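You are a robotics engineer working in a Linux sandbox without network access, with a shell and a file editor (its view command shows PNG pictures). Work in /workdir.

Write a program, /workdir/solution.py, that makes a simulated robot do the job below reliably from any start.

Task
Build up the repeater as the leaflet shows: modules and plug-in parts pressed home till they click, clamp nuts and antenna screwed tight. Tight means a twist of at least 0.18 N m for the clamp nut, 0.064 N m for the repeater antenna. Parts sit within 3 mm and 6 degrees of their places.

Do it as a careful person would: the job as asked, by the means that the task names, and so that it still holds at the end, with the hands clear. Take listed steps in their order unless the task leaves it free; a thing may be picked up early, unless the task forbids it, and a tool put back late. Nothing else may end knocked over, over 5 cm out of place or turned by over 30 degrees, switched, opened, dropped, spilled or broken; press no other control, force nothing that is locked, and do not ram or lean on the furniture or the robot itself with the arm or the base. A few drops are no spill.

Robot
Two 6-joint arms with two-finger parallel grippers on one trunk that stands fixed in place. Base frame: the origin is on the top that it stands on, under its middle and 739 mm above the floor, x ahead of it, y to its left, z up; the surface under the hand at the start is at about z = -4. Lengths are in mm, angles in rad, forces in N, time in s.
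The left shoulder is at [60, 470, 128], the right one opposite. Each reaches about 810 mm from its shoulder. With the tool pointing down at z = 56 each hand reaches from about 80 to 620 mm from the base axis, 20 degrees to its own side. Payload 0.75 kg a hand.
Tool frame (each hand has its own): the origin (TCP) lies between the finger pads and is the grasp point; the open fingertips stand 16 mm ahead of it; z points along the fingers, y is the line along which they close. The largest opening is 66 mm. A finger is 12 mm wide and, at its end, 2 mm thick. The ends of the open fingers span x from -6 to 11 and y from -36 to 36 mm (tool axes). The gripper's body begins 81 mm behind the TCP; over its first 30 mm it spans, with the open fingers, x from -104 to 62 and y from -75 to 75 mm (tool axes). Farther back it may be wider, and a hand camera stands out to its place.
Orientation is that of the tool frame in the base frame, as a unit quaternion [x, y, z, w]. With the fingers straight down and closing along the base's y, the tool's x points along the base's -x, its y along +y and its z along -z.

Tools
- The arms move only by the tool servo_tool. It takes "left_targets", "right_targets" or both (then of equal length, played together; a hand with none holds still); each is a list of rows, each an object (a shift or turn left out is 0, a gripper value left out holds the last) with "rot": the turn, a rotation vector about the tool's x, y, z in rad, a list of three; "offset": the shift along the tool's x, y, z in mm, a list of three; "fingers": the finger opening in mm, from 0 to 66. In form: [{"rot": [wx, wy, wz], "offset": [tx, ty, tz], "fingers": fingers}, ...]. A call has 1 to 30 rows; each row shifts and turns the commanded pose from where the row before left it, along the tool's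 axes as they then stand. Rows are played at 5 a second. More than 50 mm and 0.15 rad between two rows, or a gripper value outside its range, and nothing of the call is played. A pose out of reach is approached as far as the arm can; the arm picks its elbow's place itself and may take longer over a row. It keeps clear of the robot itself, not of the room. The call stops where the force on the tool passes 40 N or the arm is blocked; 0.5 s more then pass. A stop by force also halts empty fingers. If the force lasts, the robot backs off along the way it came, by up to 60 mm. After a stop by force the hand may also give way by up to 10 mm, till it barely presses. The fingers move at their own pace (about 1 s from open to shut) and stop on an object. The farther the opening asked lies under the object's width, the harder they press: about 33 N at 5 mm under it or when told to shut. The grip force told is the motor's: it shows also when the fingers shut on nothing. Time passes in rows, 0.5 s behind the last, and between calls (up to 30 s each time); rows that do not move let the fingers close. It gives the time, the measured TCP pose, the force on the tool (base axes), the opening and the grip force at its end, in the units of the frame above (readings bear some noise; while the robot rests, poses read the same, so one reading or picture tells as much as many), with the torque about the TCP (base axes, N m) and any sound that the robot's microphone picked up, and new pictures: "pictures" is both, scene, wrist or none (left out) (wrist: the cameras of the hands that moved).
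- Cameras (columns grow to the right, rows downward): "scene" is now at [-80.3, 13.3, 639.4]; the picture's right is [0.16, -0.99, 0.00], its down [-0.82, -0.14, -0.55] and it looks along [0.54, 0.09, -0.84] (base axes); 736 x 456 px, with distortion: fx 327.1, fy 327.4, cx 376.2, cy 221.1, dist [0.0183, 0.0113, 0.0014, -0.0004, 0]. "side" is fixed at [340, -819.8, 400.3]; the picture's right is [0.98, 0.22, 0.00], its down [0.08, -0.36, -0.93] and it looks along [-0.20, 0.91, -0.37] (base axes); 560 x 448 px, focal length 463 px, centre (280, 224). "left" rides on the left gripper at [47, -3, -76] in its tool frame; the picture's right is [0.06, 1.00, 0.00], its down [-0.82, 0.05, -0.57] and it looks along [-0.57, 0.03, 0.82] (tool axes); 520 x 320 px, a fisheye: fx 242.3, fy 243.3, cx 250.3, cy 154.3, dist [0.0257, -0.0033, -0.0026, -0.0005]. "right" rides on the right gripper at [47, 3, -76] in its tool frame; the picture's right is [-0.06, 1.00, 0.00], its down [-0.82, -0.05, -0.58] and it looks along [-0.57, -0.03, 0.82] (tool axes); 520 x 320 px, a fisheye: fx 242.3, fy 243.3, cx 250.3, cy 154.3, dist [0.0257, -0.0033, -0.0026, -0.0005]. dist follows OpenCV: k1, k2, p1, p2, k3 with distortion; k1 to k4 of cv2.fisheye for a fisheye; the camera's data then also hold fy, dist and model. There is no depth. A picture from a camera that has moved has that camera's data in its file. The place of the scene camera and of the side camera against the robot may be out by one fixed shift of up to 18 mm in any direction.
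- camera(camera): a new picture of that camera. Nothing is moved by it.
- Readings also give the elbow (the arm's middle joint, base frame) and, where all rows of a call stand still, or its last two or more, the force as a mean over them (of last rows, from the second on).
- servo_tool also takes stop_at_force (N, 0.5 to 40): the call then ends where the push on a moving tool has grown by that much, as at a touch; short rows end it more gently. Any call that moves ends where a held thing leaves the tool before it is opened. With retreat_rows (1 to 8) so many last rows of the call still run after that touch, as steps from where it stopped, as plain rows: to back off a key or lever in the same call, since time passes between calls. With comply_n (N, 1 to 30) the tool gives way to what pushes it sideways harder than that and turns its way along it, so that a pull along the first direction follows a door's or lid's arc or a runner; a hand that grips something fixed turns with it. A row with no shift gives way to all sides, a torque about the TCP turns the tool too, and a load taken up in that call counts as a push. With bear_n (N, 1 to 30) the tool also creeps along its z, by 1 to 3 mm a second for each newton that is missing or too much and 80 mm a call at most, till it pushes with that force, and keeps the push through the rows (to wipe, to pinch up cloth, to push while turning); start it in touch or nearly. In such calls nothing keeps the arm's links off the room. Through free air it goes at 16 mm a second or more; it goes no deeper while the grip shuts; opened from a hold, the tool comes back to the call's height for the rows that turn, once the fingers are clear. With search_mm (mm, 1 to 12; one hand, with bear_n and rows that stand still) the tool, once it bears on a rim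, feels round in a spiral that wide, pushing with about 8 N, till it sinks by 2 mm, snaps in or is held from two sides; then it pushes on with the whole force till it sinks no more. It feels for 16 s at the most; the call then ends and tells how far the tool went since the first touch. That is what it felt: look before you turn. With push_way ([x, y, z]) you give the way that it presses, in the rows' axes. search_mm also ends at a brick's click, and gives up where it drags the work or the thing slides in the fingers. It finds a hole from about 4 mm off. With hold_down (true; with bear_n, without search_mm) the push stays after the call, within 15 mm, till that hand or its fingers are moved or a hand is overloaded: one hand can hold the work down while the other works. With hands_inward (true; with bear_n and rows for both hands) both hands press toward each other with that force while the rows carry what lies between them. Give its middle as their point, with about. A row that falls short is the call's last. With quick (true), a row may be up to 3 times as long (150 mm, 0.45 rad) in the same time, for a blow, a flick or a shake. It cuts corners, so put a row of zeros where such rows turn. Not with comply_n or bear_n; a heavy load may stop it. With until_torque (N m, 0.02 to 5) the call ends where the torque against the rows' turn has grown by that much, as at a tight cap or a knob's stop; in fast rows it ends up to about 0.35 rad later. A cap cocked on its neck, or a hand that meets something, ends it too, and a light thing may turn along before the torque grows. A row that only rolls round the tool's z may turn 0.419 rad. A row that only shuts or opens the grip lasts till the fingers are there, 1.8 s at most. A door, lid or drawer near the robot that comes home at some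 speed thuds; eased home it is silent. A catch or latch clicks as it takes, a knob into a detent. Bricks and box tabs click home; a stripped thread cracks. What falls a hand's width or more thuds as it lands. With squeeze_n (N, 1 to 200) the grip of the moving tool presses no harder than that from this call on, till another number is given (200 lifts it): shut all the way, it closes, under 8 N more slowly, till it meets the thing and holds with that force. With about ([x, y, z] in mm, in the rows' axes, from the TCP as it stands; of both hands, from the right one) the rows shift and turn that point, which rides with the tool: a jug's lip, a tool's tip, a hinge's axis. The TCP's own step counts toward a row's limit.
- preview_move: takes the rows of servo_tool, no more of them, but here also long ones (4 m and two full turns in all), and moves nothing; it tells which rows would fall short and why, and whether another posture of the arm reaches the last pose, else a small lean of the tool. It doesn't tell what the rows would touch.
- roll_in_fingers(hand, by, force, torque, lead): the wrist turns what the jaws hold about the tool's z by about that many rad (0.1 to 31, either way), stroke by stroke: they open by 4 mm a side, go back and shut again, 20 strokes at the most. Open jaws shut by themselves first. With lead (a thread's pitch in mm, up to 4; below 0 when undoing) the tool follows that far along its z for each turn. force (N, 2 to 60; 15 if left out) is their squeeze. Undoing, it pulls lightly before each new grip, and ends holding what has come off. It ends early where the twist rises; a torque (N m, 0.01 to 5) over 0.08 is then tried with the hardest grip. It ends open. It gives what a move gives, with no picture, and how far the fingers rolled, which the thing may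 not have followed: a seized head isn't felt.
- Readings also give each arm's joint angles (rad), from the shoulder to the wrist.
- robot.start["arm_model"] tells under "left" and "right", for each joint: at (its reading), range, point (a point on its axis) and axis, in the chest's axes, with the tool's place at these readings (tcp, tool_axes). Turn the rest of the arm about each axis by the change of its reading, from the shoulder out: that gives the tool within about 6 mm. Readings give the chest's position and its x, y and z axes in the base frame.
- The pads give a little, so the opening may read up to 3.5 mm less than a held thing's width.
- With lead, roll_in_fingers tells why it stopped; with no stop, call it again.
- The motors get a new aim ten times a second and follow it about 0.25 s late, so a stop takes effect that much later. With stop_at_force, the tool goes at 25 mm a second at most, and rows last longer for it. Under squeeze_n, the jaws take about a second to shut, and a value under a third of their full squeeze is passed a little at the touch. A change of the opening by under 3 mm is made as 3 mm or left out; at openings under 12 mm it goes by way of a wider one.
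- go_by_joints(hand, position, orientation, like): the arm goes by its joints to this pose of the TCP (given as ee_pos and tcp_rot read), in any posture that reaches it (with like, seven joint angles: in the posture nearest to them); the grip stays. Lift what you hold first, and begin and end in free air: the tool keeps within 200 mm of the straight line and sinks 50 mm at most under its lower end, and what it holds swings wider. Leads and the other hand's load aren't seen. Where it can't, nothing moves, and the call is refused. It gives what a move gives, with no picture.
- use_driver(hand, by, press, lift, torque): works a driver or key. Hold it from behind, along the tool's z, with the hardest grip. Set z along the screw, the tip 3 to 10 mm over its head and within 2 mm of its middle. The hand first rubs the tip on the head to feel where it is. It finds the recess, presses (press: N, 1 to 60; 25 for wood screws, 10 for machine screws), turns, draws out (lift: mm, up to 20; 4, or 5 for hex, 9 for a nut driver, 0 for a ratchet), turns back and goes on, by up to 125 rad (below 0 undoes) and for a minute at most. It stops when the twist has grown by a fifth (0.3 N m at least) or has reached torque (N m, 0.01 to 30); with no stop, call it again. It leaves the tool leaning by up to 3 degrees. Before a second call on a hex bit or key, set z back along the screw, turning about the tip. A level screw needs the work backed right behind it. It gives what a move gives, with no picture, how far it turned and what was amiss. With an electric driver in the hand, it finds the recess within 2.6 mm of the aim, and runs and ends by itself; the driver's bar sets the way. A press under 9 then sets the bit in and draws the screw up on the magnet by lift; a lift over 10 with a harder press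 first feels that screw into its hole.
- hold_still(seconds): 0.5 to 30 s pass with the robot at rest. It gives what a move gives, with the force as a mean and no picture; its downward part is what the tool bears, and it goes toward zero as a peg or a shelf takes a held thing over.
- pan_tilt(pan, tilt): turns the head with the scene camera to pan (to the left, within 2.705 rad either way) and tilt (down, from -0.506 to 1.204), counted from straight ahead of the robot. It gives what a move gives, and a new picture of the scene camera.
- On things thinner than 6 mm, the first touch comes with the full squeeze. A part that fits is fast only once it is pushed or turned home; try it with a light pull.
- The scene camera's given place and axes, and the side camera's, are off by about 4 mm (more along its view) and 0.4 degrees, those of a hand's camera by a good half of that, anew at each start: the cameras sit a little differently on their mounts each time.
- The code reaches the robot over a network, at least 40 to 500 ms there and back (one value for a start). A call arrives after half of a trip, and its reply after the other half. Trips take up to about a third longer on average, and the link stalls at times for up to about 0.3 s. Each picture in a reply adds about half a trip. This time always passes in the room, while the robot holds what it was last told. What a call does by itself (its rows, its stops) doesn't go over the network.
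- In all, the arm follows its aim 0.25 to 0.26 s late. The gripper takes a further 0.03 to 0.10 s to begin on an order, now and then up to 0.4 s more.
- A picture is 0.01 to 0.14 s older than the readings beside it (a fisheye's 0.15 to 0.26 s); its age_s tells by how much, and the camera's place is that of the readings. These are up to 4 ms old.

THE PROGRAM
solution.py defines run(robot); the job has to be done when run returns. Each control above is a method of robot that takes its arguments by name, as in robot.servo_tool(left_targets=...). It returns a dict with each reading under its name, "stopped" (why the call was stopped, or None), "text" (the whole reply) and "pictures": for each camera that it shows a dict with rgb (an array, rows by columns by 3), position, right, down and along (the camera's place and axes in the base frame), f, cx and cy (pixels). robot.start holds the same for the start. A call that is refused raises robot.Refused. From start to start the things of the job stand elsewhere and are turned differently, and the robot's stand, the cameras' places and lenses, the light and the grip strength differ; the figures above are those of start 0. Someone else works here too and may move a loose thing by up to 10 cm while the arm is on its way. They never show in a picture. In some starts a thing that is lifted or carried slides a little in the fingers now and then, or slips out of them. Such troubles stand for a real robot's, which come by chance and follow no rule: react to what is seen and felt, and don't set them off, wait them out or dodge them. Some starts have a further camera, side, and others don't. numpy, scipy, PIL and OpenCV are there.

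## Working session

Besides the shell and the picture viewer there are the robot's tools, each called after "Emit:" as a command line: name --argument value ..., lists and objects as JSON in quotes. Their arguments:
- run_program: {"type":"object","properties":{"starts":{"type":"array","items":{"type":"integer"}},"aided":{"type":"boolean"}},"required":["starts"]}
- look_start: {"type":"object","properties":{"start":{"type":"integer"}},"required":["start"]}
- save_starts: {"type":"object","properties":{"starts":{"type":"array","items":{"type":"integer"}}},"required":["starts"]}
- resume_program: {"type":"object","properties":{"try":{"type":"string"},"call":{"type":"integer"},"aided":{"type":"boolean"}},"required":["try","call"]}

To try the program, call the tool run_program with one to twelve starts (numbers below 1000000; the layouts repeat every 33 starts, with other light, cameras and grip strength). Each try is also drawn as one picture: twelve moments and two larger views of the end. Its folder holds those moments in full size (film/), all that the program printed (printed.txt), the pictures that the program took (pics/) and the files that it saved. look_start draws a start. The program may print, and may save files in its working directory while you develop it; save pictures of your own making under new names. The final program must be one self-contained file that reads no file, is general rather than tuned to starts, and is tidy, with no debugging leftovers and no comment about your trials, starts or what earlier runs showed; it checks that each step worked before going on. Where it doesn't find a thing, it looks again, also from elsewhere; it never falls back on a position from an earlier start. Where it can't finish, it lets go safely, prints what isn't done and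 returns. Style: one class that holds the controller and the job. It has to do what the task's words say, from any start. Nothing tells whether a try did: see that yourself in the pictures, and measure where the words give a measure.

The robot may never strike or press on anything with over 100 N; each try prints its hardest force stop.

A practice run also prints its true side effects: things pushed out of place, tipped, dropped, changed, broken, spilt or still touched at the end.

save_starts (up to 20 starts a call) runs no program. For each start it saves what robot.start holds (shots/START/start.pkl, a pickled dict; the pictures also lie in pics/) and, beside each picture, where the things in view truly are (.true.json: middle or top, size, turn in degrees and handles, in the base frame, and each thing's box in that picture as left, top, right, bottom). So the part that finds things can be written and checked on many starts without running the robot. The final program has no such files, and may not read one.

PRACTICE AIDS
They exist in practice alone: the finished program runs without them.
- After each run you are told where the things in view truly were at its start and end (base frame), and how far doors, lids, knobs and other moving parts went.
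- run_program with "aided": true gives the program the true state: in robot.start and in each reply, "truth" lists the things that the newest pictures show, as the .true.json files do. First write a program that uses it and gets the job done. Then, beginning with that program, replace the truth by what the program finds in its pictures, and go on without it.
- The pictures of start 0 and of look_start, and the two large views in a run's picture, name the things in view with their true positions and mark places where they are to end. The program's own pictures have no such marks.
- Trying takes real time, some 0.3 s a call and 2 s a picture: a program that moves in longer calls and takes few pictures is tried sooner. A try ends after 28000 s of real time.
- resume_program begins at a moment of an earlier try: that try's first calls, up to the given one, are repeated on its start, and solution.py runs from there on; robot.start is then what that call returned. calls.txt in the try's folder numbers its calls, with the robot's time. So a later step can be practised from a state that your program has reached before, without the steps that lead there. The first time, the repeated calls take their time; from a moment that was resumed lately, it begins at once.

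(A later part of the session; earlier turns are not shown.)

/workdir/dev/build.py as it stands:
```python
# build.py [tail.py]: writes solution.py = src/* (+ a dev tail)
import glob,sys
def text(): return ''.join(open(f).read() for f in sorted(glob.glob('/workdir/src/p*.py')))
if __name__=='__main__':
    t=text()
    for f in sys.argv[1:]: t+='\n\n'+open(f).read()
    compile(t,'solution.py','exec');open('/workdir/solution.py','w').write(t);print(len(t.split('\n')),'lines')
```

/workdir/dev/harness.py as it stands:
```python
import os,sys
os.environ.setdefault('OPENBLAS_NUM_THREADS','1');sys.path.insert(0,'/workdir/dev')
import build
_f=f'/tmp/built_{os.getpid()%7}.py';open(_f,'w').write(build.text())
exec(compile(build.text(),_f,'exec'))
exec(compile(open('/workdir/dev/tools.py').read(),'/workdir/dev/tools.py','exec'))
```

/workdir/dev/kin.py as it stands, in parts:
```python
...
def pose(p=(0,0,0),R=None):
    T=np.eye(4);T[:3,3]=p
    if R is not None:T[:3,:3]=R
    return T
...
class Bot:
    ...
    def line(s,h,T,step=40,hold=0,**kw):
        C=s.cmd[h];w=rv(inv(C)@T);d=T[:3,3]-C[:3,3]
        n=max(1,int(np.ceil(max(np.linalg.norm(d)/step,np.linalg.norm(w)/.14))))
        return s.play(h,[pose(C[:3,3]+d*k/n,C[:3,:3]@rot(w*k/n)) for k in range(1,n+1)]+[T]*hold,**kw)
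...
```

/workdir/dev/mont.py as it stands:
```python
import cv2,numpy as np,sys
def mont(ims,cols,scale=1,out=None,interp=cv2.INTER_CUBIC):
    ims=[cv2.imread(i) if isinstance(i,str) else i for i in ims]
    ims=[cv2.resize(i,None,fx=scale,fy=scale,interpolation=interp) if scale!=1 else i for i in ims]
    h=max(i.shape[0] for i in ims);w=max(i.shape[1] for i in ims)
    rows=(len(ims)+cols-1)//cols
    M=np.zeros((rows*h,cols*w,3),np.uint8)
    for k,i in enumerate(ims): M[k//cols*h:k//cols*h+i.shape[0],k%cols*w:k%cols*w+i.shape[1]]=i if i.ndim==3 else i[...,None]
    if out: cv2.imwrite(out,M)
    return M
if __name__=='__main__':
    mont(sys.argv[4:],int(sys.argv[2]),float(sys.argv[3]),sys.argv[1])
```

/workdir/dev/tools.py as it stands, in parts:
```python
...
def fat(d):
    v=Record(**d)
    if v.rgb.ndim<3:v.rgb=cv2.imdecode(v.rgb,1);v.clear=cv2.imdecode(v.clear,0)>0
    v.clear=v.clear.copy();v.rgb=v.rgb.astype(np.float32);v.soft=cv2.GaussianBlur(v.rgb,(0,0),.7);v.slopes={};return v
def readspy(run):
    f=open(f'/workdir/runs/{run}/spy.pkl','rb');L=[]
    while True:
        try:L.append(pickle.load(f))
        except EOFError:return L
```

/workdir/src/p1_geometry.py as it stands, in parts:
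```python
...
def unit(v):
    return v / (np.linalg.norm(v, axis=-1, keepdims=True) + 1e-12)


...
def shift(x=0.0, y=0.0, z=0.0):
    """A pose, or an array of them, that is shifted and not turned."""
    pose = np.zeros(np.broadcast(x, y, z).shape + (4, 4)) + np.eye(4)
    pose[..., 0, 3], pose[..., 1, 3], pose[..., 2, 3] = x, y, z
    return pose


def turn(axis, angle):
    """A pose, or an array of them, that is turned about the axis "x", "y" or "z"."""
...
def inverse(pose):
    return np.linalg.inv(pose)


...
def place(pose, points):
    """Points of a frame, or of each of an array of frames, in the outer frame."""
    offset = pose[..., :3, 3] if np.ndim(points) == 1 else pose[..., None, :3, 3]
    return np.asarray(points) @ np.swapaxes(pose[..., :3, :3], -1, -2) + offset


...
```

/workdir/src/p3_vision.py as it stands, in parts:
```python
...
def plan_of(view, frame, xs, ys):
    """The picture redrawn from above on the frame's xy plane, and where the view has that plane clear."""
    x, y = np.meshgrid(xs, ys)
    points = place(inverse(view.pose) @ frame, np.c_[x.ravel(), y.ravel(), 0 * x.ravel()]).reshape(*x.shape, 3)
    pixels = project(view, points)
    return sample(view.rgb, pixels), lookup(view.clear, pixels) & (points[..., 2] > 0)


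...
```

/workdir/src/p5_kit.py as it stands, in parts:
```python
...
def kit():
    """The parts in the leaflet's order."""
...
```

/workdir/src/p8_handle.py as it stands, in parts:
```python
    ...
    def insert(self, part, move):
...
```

View /workdir/v/a.png

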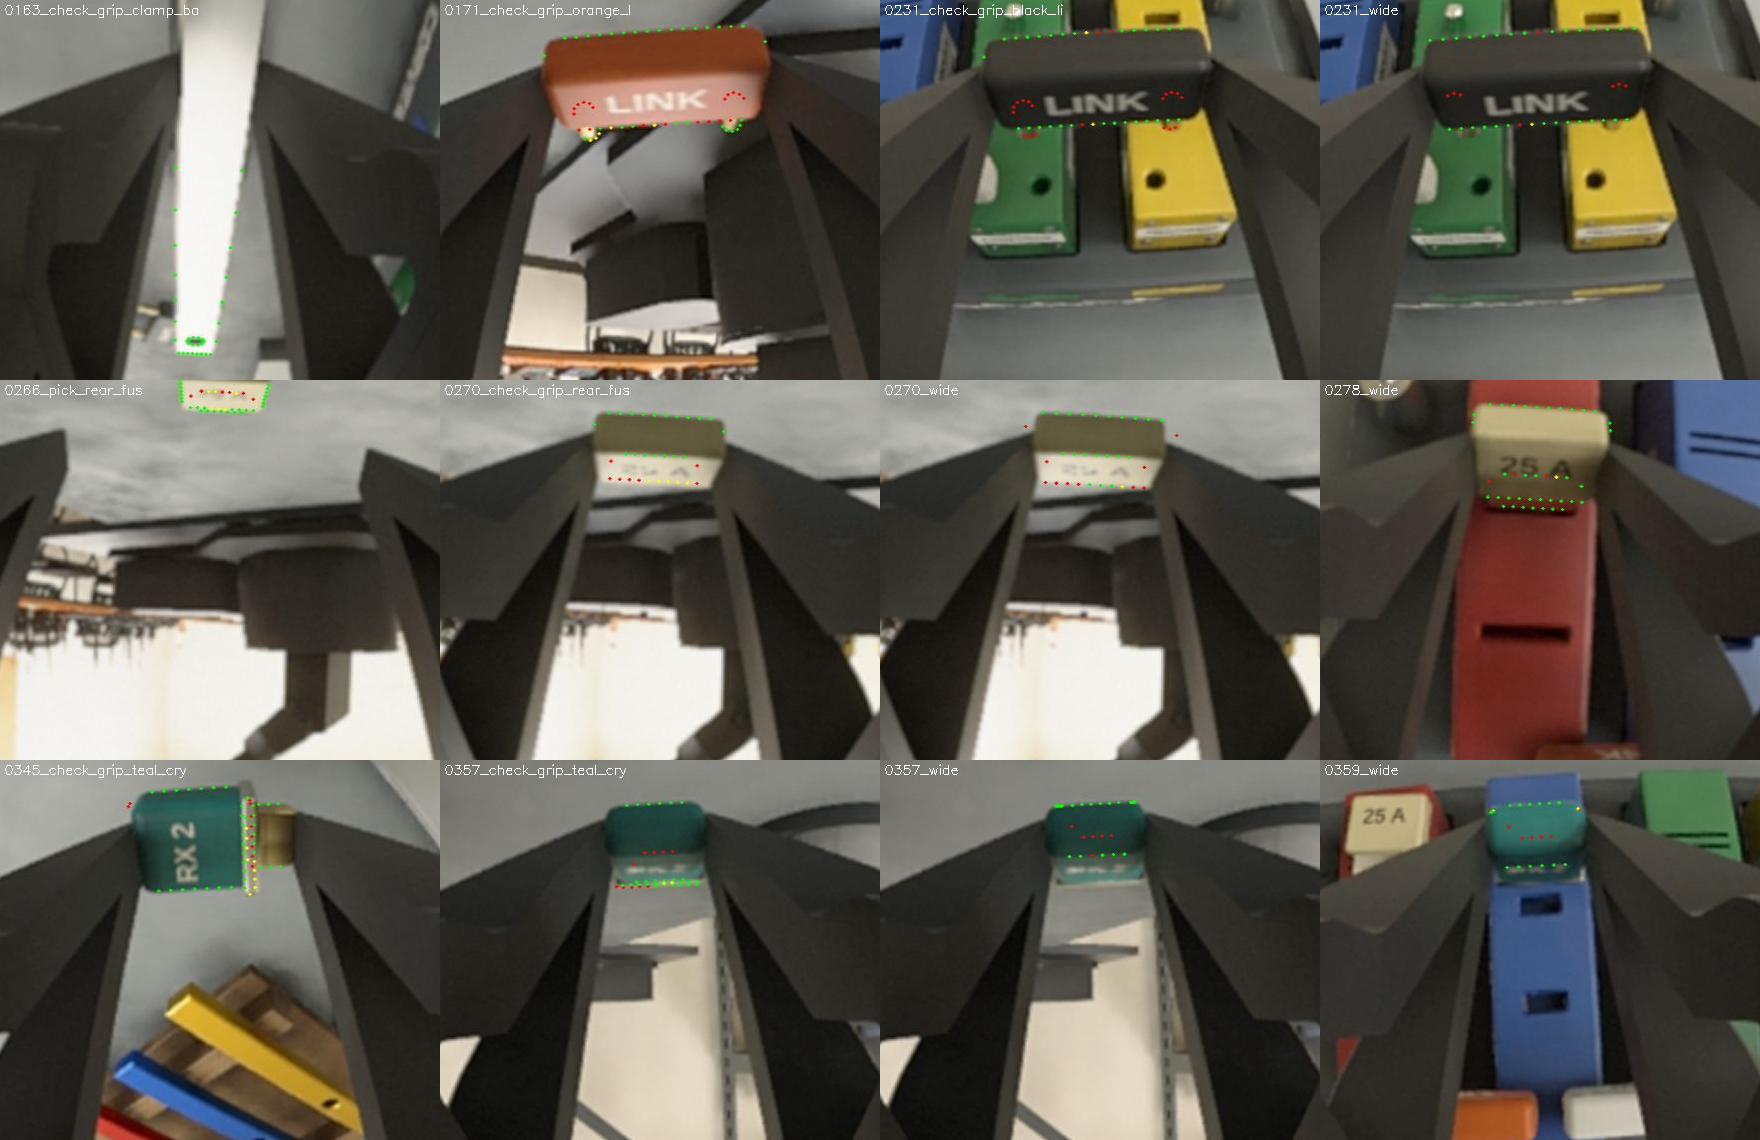

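```bash
cd /workdir && cat > dev/lg.sh <<'E'
#!/bin/bash
# lg.sh RUN FROM TO [exclude-regex]
awk -F'[# ]' -v a=$2 -v b=$3 '$2>=a && $2<=b' /workdir/runs/$1/dbg.txt | grep -v -E "${4:-SNAP|register True}" | sed 's/  */ /g;s/\[ /[/g;s/ \]/]/g' | cut -c1-${W:-140}
E
chmod +x dev/lg.sh; dev/lg.sh 012_start0 28 70; echo; dev/lg.sh 012_start8 1 999 | grep -E "PLAN|FAIL|fingers 0|WIDE|stopped|heard"
```

```text
#28 115 fingers 66 -> 66.0 0.1 tool-goal [-0.24 -0.04 1.67 -0.04 0.21 -0.02] moved [0.95 0.41 -0.93]
#29 118 PLAN power module left w32 c0.8 g0.0 40>-50 seat 0.0s
#31 129 pick power module share 0.71/111 [1.52 1.12 -0.65 0.53 0.44 -0.07]
#34 135 fingers 0 -> 31.8 33.4 tool-goal [-0.06 0.04 0.44 -0.12 -0.04 0.13] moved [0.38 0. -0.03]
#35 138 check_grip power module share 0.63/36 [0.02 -0.56 0.15 -0.29 -0.16 0.02]
#35 138 WIDE share 0.86 [0.04 -0.93 -1.87 -2.55 -0.08 0.03]
#37 149 check_grip power module share 0.84/35 [0.08 -0.12 -0.23 0.15 -0.42 0.06]
#38 151 check_grip power module share 0.82/35 [0.05 -0.17 -0. -0.13 -0.19 0.05]
#39 153 hover [-0.38 -0.22 31.78 -0.34 0. 0.27] [0. -0.7 1.2]
#40 155 first [-0.11 1.13 23.72 0.14 -0.32 0.15] [-0.1 -0.6 2.8]
#41 158 push 5 [1.05 -5.12 11.11 -0.4 -0.16 -0.11] [-10.69 4.27 10.39]
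#42 160 push 10 [1.35 -4.72 10.72 0.11 0.11 -0.75] [-14.3 5.9 19.5]
#43 162 [([283.0, 218.0, 51.0], -89.0, 11, [10.0, 93.0])]
#43 162 check_grip power module share 0.50/38 [0.45 0.75 -3.96 4.12 0.55 0.27]
#43 162 WIDE share 0.64 [0.3 2.07 22.4 -16.12 0.56 0.23]
#43 162 end [1.09 -10.91 34.62 -16.01 0.79 -0.45] [0.9 -8.3 -5.9]
#44 164 fingers 36 -> 35.8 0.1 tool-goal [-0.02 0.15 0.18 -0. 0. 0.01] moved [0. 0. 0.1]
#46 171 PRESS left [0. 0. -1.] [([283.0, 218.0, 51.0], -89.0, 11, [9.0, 93.0])]
#48 176 press 6 [1.41 -0.06 15.3 -0.24 -0.41 0.19] [2.3 -1.7 3.7]
#49 177 press 12 [1.41 0.04 15.3 -0.24 -0.4 0.19] [1.5 -0.7 4.1]
#50 179 press 18 [1.48 0.25 15.19 -0.31 -0.31 0.19] [-0.7 0.2 6.9]
#51 180 press 24 [1.39 0.96 14.91 -0.13 -0.17 0.2] [-2.7 2.2 12.5]
#52 182 press 30 [1.39 1.06 14.71 -0.13 -0.17 0.19] [-0.3 1.8 24.7]
#53 184 [([283.0, 218.0, 50.0], -89.0, 11, [9.0, 92.0])]
#54 189 recognise receiver module share 0.99 False [-2.86 3.36 15.86] [1. -0. 0.]
#56 199 recognise receiver module share 0.81 True [-2.84 2.92 16.86] [1. -0. 0.]
#56 199 PLAN receiver module left w60 c5.4 g0.0 -40>50 [-233.76 94.53 60.] 0.2s
#57 204 pick receiver module share 0.92/115 [0.08 0.63 0.08 -0.43 -0.46 -0.37]
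#60 210 fingers 0 -> 59.6 32.6 tool-goal [0.77 -1.18 0.6 0.02 0.09 0.06] moved [-0.51 0.5 -0.39]
#61 213 check_grip receiver module share 0.76/82 [-0.03 -0.22 -0.34 -0.32 0.08 0.06]
#61 213 FAIL no free way for the arm

#17 74 PLAN power module left w32 c0.0 g0.0 -1>0 seat 0.0s
#21 84 fingers 0 -> 31.8 32.9 tool-goal [-0.39 0.86 0.77 0.18 0.35 -0.09] moved [-0.39 -0.2 -0.6]
#37 116 servo_tool: None | heard: snap
#42 134 PLAN receiver module left w60 c5.4 g0.0 -40>50 [-187.11 -227.09 60.] 0.3s
#46 143 fingers 0 -> 59.6 33.3 tool-goal [0.91 -0.78 -0.11 -0.08 0.09 0.07] moved [-0.19 0.1 -0.3]
#52 157 PLAN receiver module left w32 c0.8 g0.0 60>-30 seat 0.0s
#52 157 FAIL no free way for the arm
#52 157 FAIL no free way for the arm
#54 168 PLAN transmitter module left w60 c5.9 g0.3 -30>60 [-347.11 -107.09 60.] 0.4s
#59 182 fingers 0 -> 59.6 32.2 tool-goal [-1.52 -0.12 -0.52 -0.18 -0.08 -0.03] moved [-0.39 -0.1 -0.4]
#65 197 PLAN transmitter module left w32 c0.6 g0.0 50>-40 seat 0.0s
#69 208 fingers 0 -> 31.8 33.3 tool-goal [0.24 0.85 -0.14 0.07 -0.21 0.03] moved [0.21 -0.59 0.1]
#85 243 servo_tool: None | heard: snap
#87 248 PLAN clamp bar left w16 c0.0 g0.0 -0>0 seat 0.0s
#91 258 fingers 0 -> 15.2 32.8 tool-goal [0.78 -0.38 0.77 -0.02 0.13 -0.01] moved [-0.39 0.1 -0.3]
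#107 304 PLAN orange link right w44 c6.5 g0.6 -30>-30 [-35.84 -182.87 5.9] 0.1s
#111 316 fingers 0 -> 42.9 32.7 tool-goal [-0.45 -0.81 -0.11 -0.28 0.21 0.22] moved [1.76 1.33 1.06]
#117 328 PLAN orange link left w44 c1.3 g0.6 -23>67 seat 0.0s
#123 349 fingers 0 -> 42.9 33.4 tool-goal [-0.69 -0.26 0.88 0.02 -0.14 0.2] moved [-0.91 -0.24 -0.48]
#124 352 WIDE share 0.67 [-0.24 0.64 -0.04 -2.92 0.13 -0.16]
#131 367 servo_tool: None | heard: snap
#137 386 PLAN white link right w44 c6.3 g0.3 -0>0 [159.6 -225.03 5.9] 0.2s
#141 394 fingers 0 -> 42.9 32.7 tool-goal [0.8 1.74 -0.36 0.07 0.25 0.03] moved [0.42 -0.13 -0.47]
#148 410 PLAN white link left w44 c1.8 g0.6 -30>60 seat 0.0s
#155 433 fingers 0 -> 42.9 32.7 tool-goal [0.72 0.43 0.72 0.31 -0.26 -0.13] moved [-0.94 0.05 -1.88]
#156 435 WIDE share 0.65 [0.04 15.9 -32.16 29.5 0.16 -0.08]
#157 440 WIDE share 0.66 [-0.22 12.04 16.29 7.9 0.03 0.33]
#158 442 WIDE share 0.67 [-0.12 -1.17 19.86 31.72 -0. 0.02]
#177 483 PLAN black link right w44 c6.3 g0.3 -0>0 [237.83 -255.44 5.9] 0.3s
#181 493 fingers 0 -> 42.9 32.9 tool-goal [-0.27 0.32 0.22 -0.14 -0.08 0.13] moved [0.04 0.7 -0.46]
#187 504 PLAN black link right w44 c2.0 g0.6 -38>52 seat 0.0s
#191 514 fingers 0 -> 42.9 33.3 tool-goal [0.12 -0.07 0.15 0.16 -0. -0.29] moved [-0.08 0.67 -0.79]
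#194 528 WIDE share 0.68 [-0.26 -6.88 14.36 14.44 -0.3 0.47]
#217 583 servo_tool: stopped in row 4 (left hand): the force on the tool passed i | stopped in row 4 (left hand): the force on the tool pass
#219 591 FAIL no grasp leads to its place
#221 599 PLAN front fuse left w26 c7.4 g0.6 0>0 [-60.47 -265.93 4.5] 0.3s
#226 611 fingers 0 -> 24.8 33.2 tool-goal [0.19 1.2 0.51 0.16 0.11 -0.06] moved [0. 0.1 -0.38]
#227 613 WIDE share 0.66 [0.08 -0.81 -0.22 -5.05 -0.19 -0.22]
#228 617 servo_tool: stopped in row 11 (left hand): the held thing left the tool; | stopped in row 11 (left hand): the held thing left the t
#228 617 FAIL stopped in row 11 (left hand): the held thing left the tool; the commanded pose is now the measured one
#229 620 PLAN teal crystal left w32 c7.2 g0.9 -0>0 [-312.91 143.37 5.5] 0.3s
#233 627 fingers 0 -> 22.9 32.8 tool-goal [0.61 0.65 3.91 -0.15 -0.19 0.15] moved [0.11 -0.7 0.15]
#233 627 FAIL the fingers did not close on it
#236 641 PLAN purple crystal right w20 c6.6 g0.3 0>0 [246.47 -244.45 5.5] 0.2s
#240 648 fingers 0 -> 18.9 33.0 tool-goal [0.01 -0.01 0.4 0.11 -0.2 0.19] moved [0.1 -0.5 -0.83]
#241 650 WIDE share 0.60 [-0.08 0.5 0.35 0.42 0.09 0.03]
#246 659 PLAN purple crystal left w20 c2.0 g0.9 -45>45 seat 0.0s
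#252 679 fingers 0 -> 18.9 32.5 tool-goal [0.47 1.51 1.69 0.11 -0.05 -0.25] moved [-0. -0.52 -0.]
#253 681 WIDE share 0.65 [-0.03 8.87 -7.16 24.63 0.1 0.11]
#254 686 WIDE share 0.67 [0.02 -4.83 7.56 -26.3 -0.13 -0.02]
#273 728 PLAN brown crystal right w20 c6.0 g0.3 -0>0 [236.63 -232.91 5.5] 0.3s
#277 736 fingers 0 -> 18.9 32.3 tool-goal [-0.47 0.89 0.27 0.07 -0.06 0.2] moved [0.01 -0.1 -0.2]
#278 738 WIDE share 0.67 [0.01 4.87 -2.94 -6.98 -0.08 0.01]
#283 748 PLAN brown crystal right w20 c1.6 g0.6 -38>52 seat 0.0s
#287 758 fingers 0 -> 18.9 33.1 tool-goal [0.56 0.36 0.13 -0.07 0.14 0.18] moved [-0.12 0.84 0.02]
#288 760 WIDE share 0.69 [0.03 4.88 -16.38 24.16 -0.05 0.1]
#314 835 PLAN pink crystal left w20 c7.3 g0.3 0>0 [-312.91 143.38 5.5] 0.4s
#321 860 fingers 0 -> 18.9 32.6 tool-goal [0.83 1.56 -0.77 0.26 -0.18 -0.02] moved [0.2 0.2 -1.6]
#322 862 WIDE share 0.64 [-0.01 6.02 2.8 6.36 -0.04 0.01]
#328 879 PLAN pink crystal left w20 c2.1 g0.9 -45>45 seat 0.0s
#333 893 fingers 0 -> 18.9 33.0 tool-goal [-0.47 -0.23 0.46 -0.1 0.05 -0.18] moved [1.06 0.18 -0.1]
#334 895 WIDE share 0.67 [-0.07 -4.3 10.36 2.17 0.01 -0.04]
#336 905 WIDE share 0.60 [0. 5.45 -4.67 15.95 0.01 -0.15]
#358 948 PLAN squelch knob left w20 c0.0 g0.0 -0>0 seat 0.1s
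#362 956 fingers 0 -> 18.9 32.5 tool-goal [-0.69 1. -0.06 0.23 -0.11 0.25] moved [0. -0. -0.3]
#372 979 WIDE share 0.56 [0.5 -1.58 8.55 -16.68 -0.16 -0.13]
#382 995 PLAN plan key right w9 c0.6 g0.3 -30>-30 seat 0.0s
#388 1014 fingers 0 -> 7.8 33.3 tool-goal [1.21 -0.62 0.46 -0.2 -0.02 -0.24] moved [-0.75 0.62 -1.36]
#389 1016 WIDE share 0.56 [-5.43 -0.22 -7.22 -0.22 20.01 0.02]
#398 1038 WIDE share 0.25 [-32.39 -0.15 -12.74 -0.15 14.74 -0.04]
```

```bash
cd /workdir && cat > dev/ov.py <<'E'
# ov.py cols scale RUN:prefix[,prefix..] ... -> v/a.png
import sys,glob,cv2;sys.path.insert(0,'/workdir/dev')
from mont import mont
fs=[]
for a in sys.argv[3:]:
    r,ps=a.split(':')
    for p in ps.split(','):
        n,_,t=p.partition('_');fs+=sorted(glob.glob(f'/workdir/runs/{r}/ov/{int(n):04d}_{t}*'))
mont(fs,int(sys.argv[1]),float(sys.argv[2]),'/workdir/v/a.png',cv2.INTER_AREA);print(len(fs))
E
python dev/ov.py 3 .6 012_start0:31,35,39,43_c 012_start8:227
```

```text
6
```

View /workdir/v/a.png

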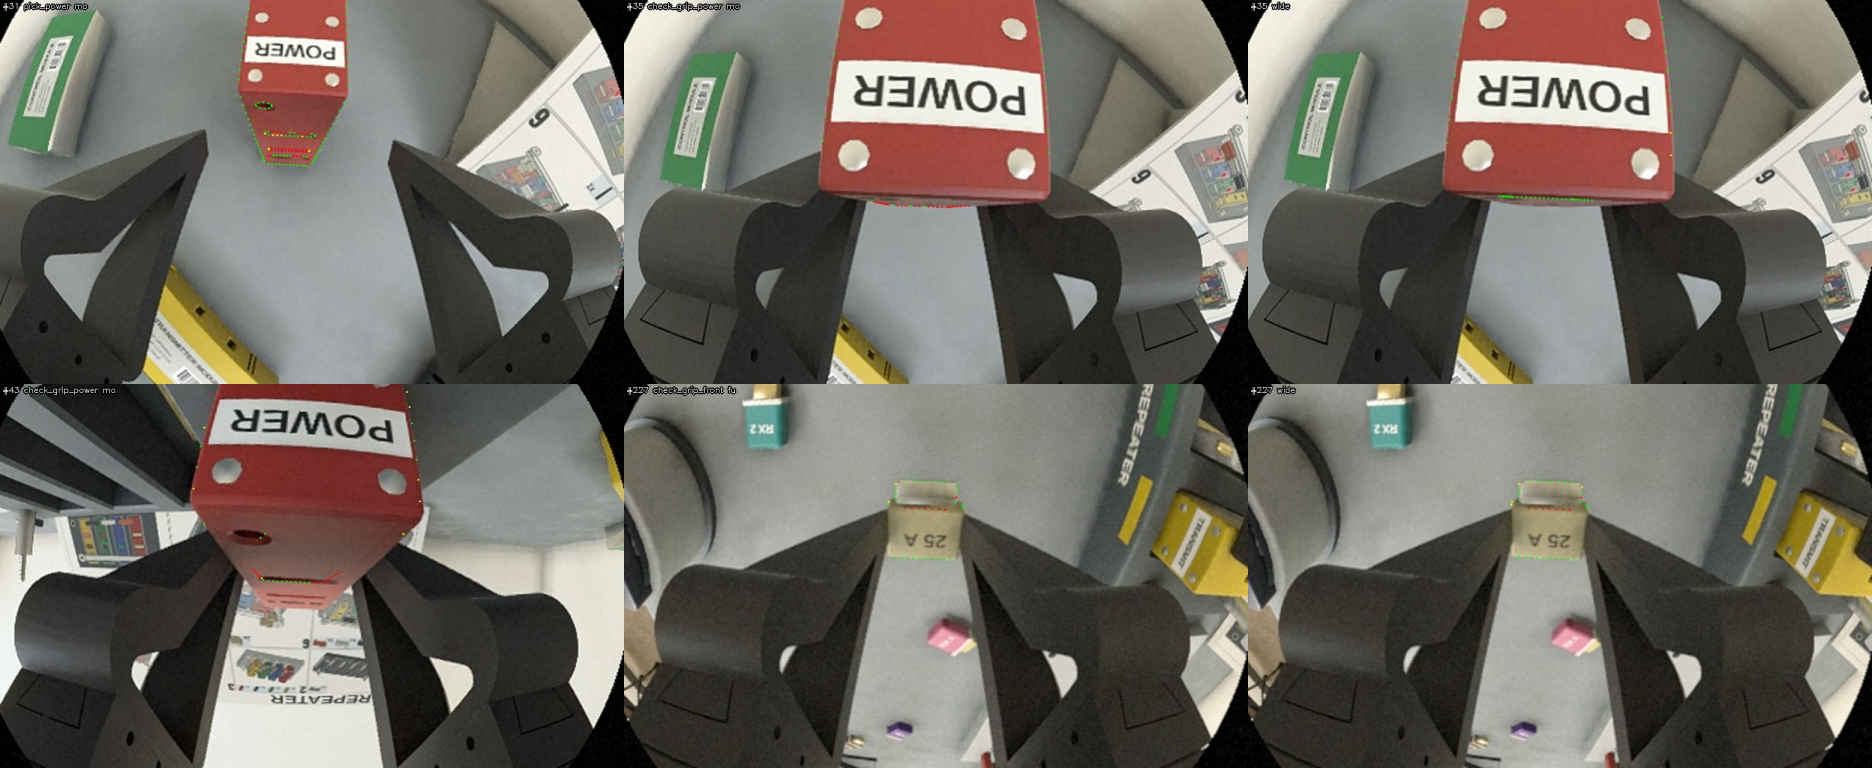

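```bash
cd /workdir && cat > dev/t5.py <<'E'
from harness import *
K={p.name:p for p in kit()};ims=[]
for run in ('012_start9','012_start0','012_start8','012_start2'):
    for tag,n,k in readspy(run):
        if tag in('rec','pick') and 'module' in k['name']:
            v=fat(k['view']);T=k['out'];eye=place(inverse(T),v.pose[:3,3])
            for side in (-1,1):
                if unit(eye-(0,60*side,30))[1]*side>.45 and len(ims)<12:
                    im=plan_of(v,T@shift(0,60*side,0)@turn('x',np.pi/2),np.arange(-20,20,.2),np.arange(65,-5,-.2))[0][...,::-1].astype(np.uint8).copy()
                    for z in range(0,61,10):cv2.line(im,(0,(65-z)*5),(8,(65-z)*5),(0,255,255),1)
                    for x in range(-15,16,5):cv2.line(im,((x+20)*5,0),((x+20)*5,8),(0,255,255),1)
                    ims.append(im)
mont(ims,6,1.3,'/workdir/v/a.png')
E
python dev/t5.py
```

```text
(no output)
```

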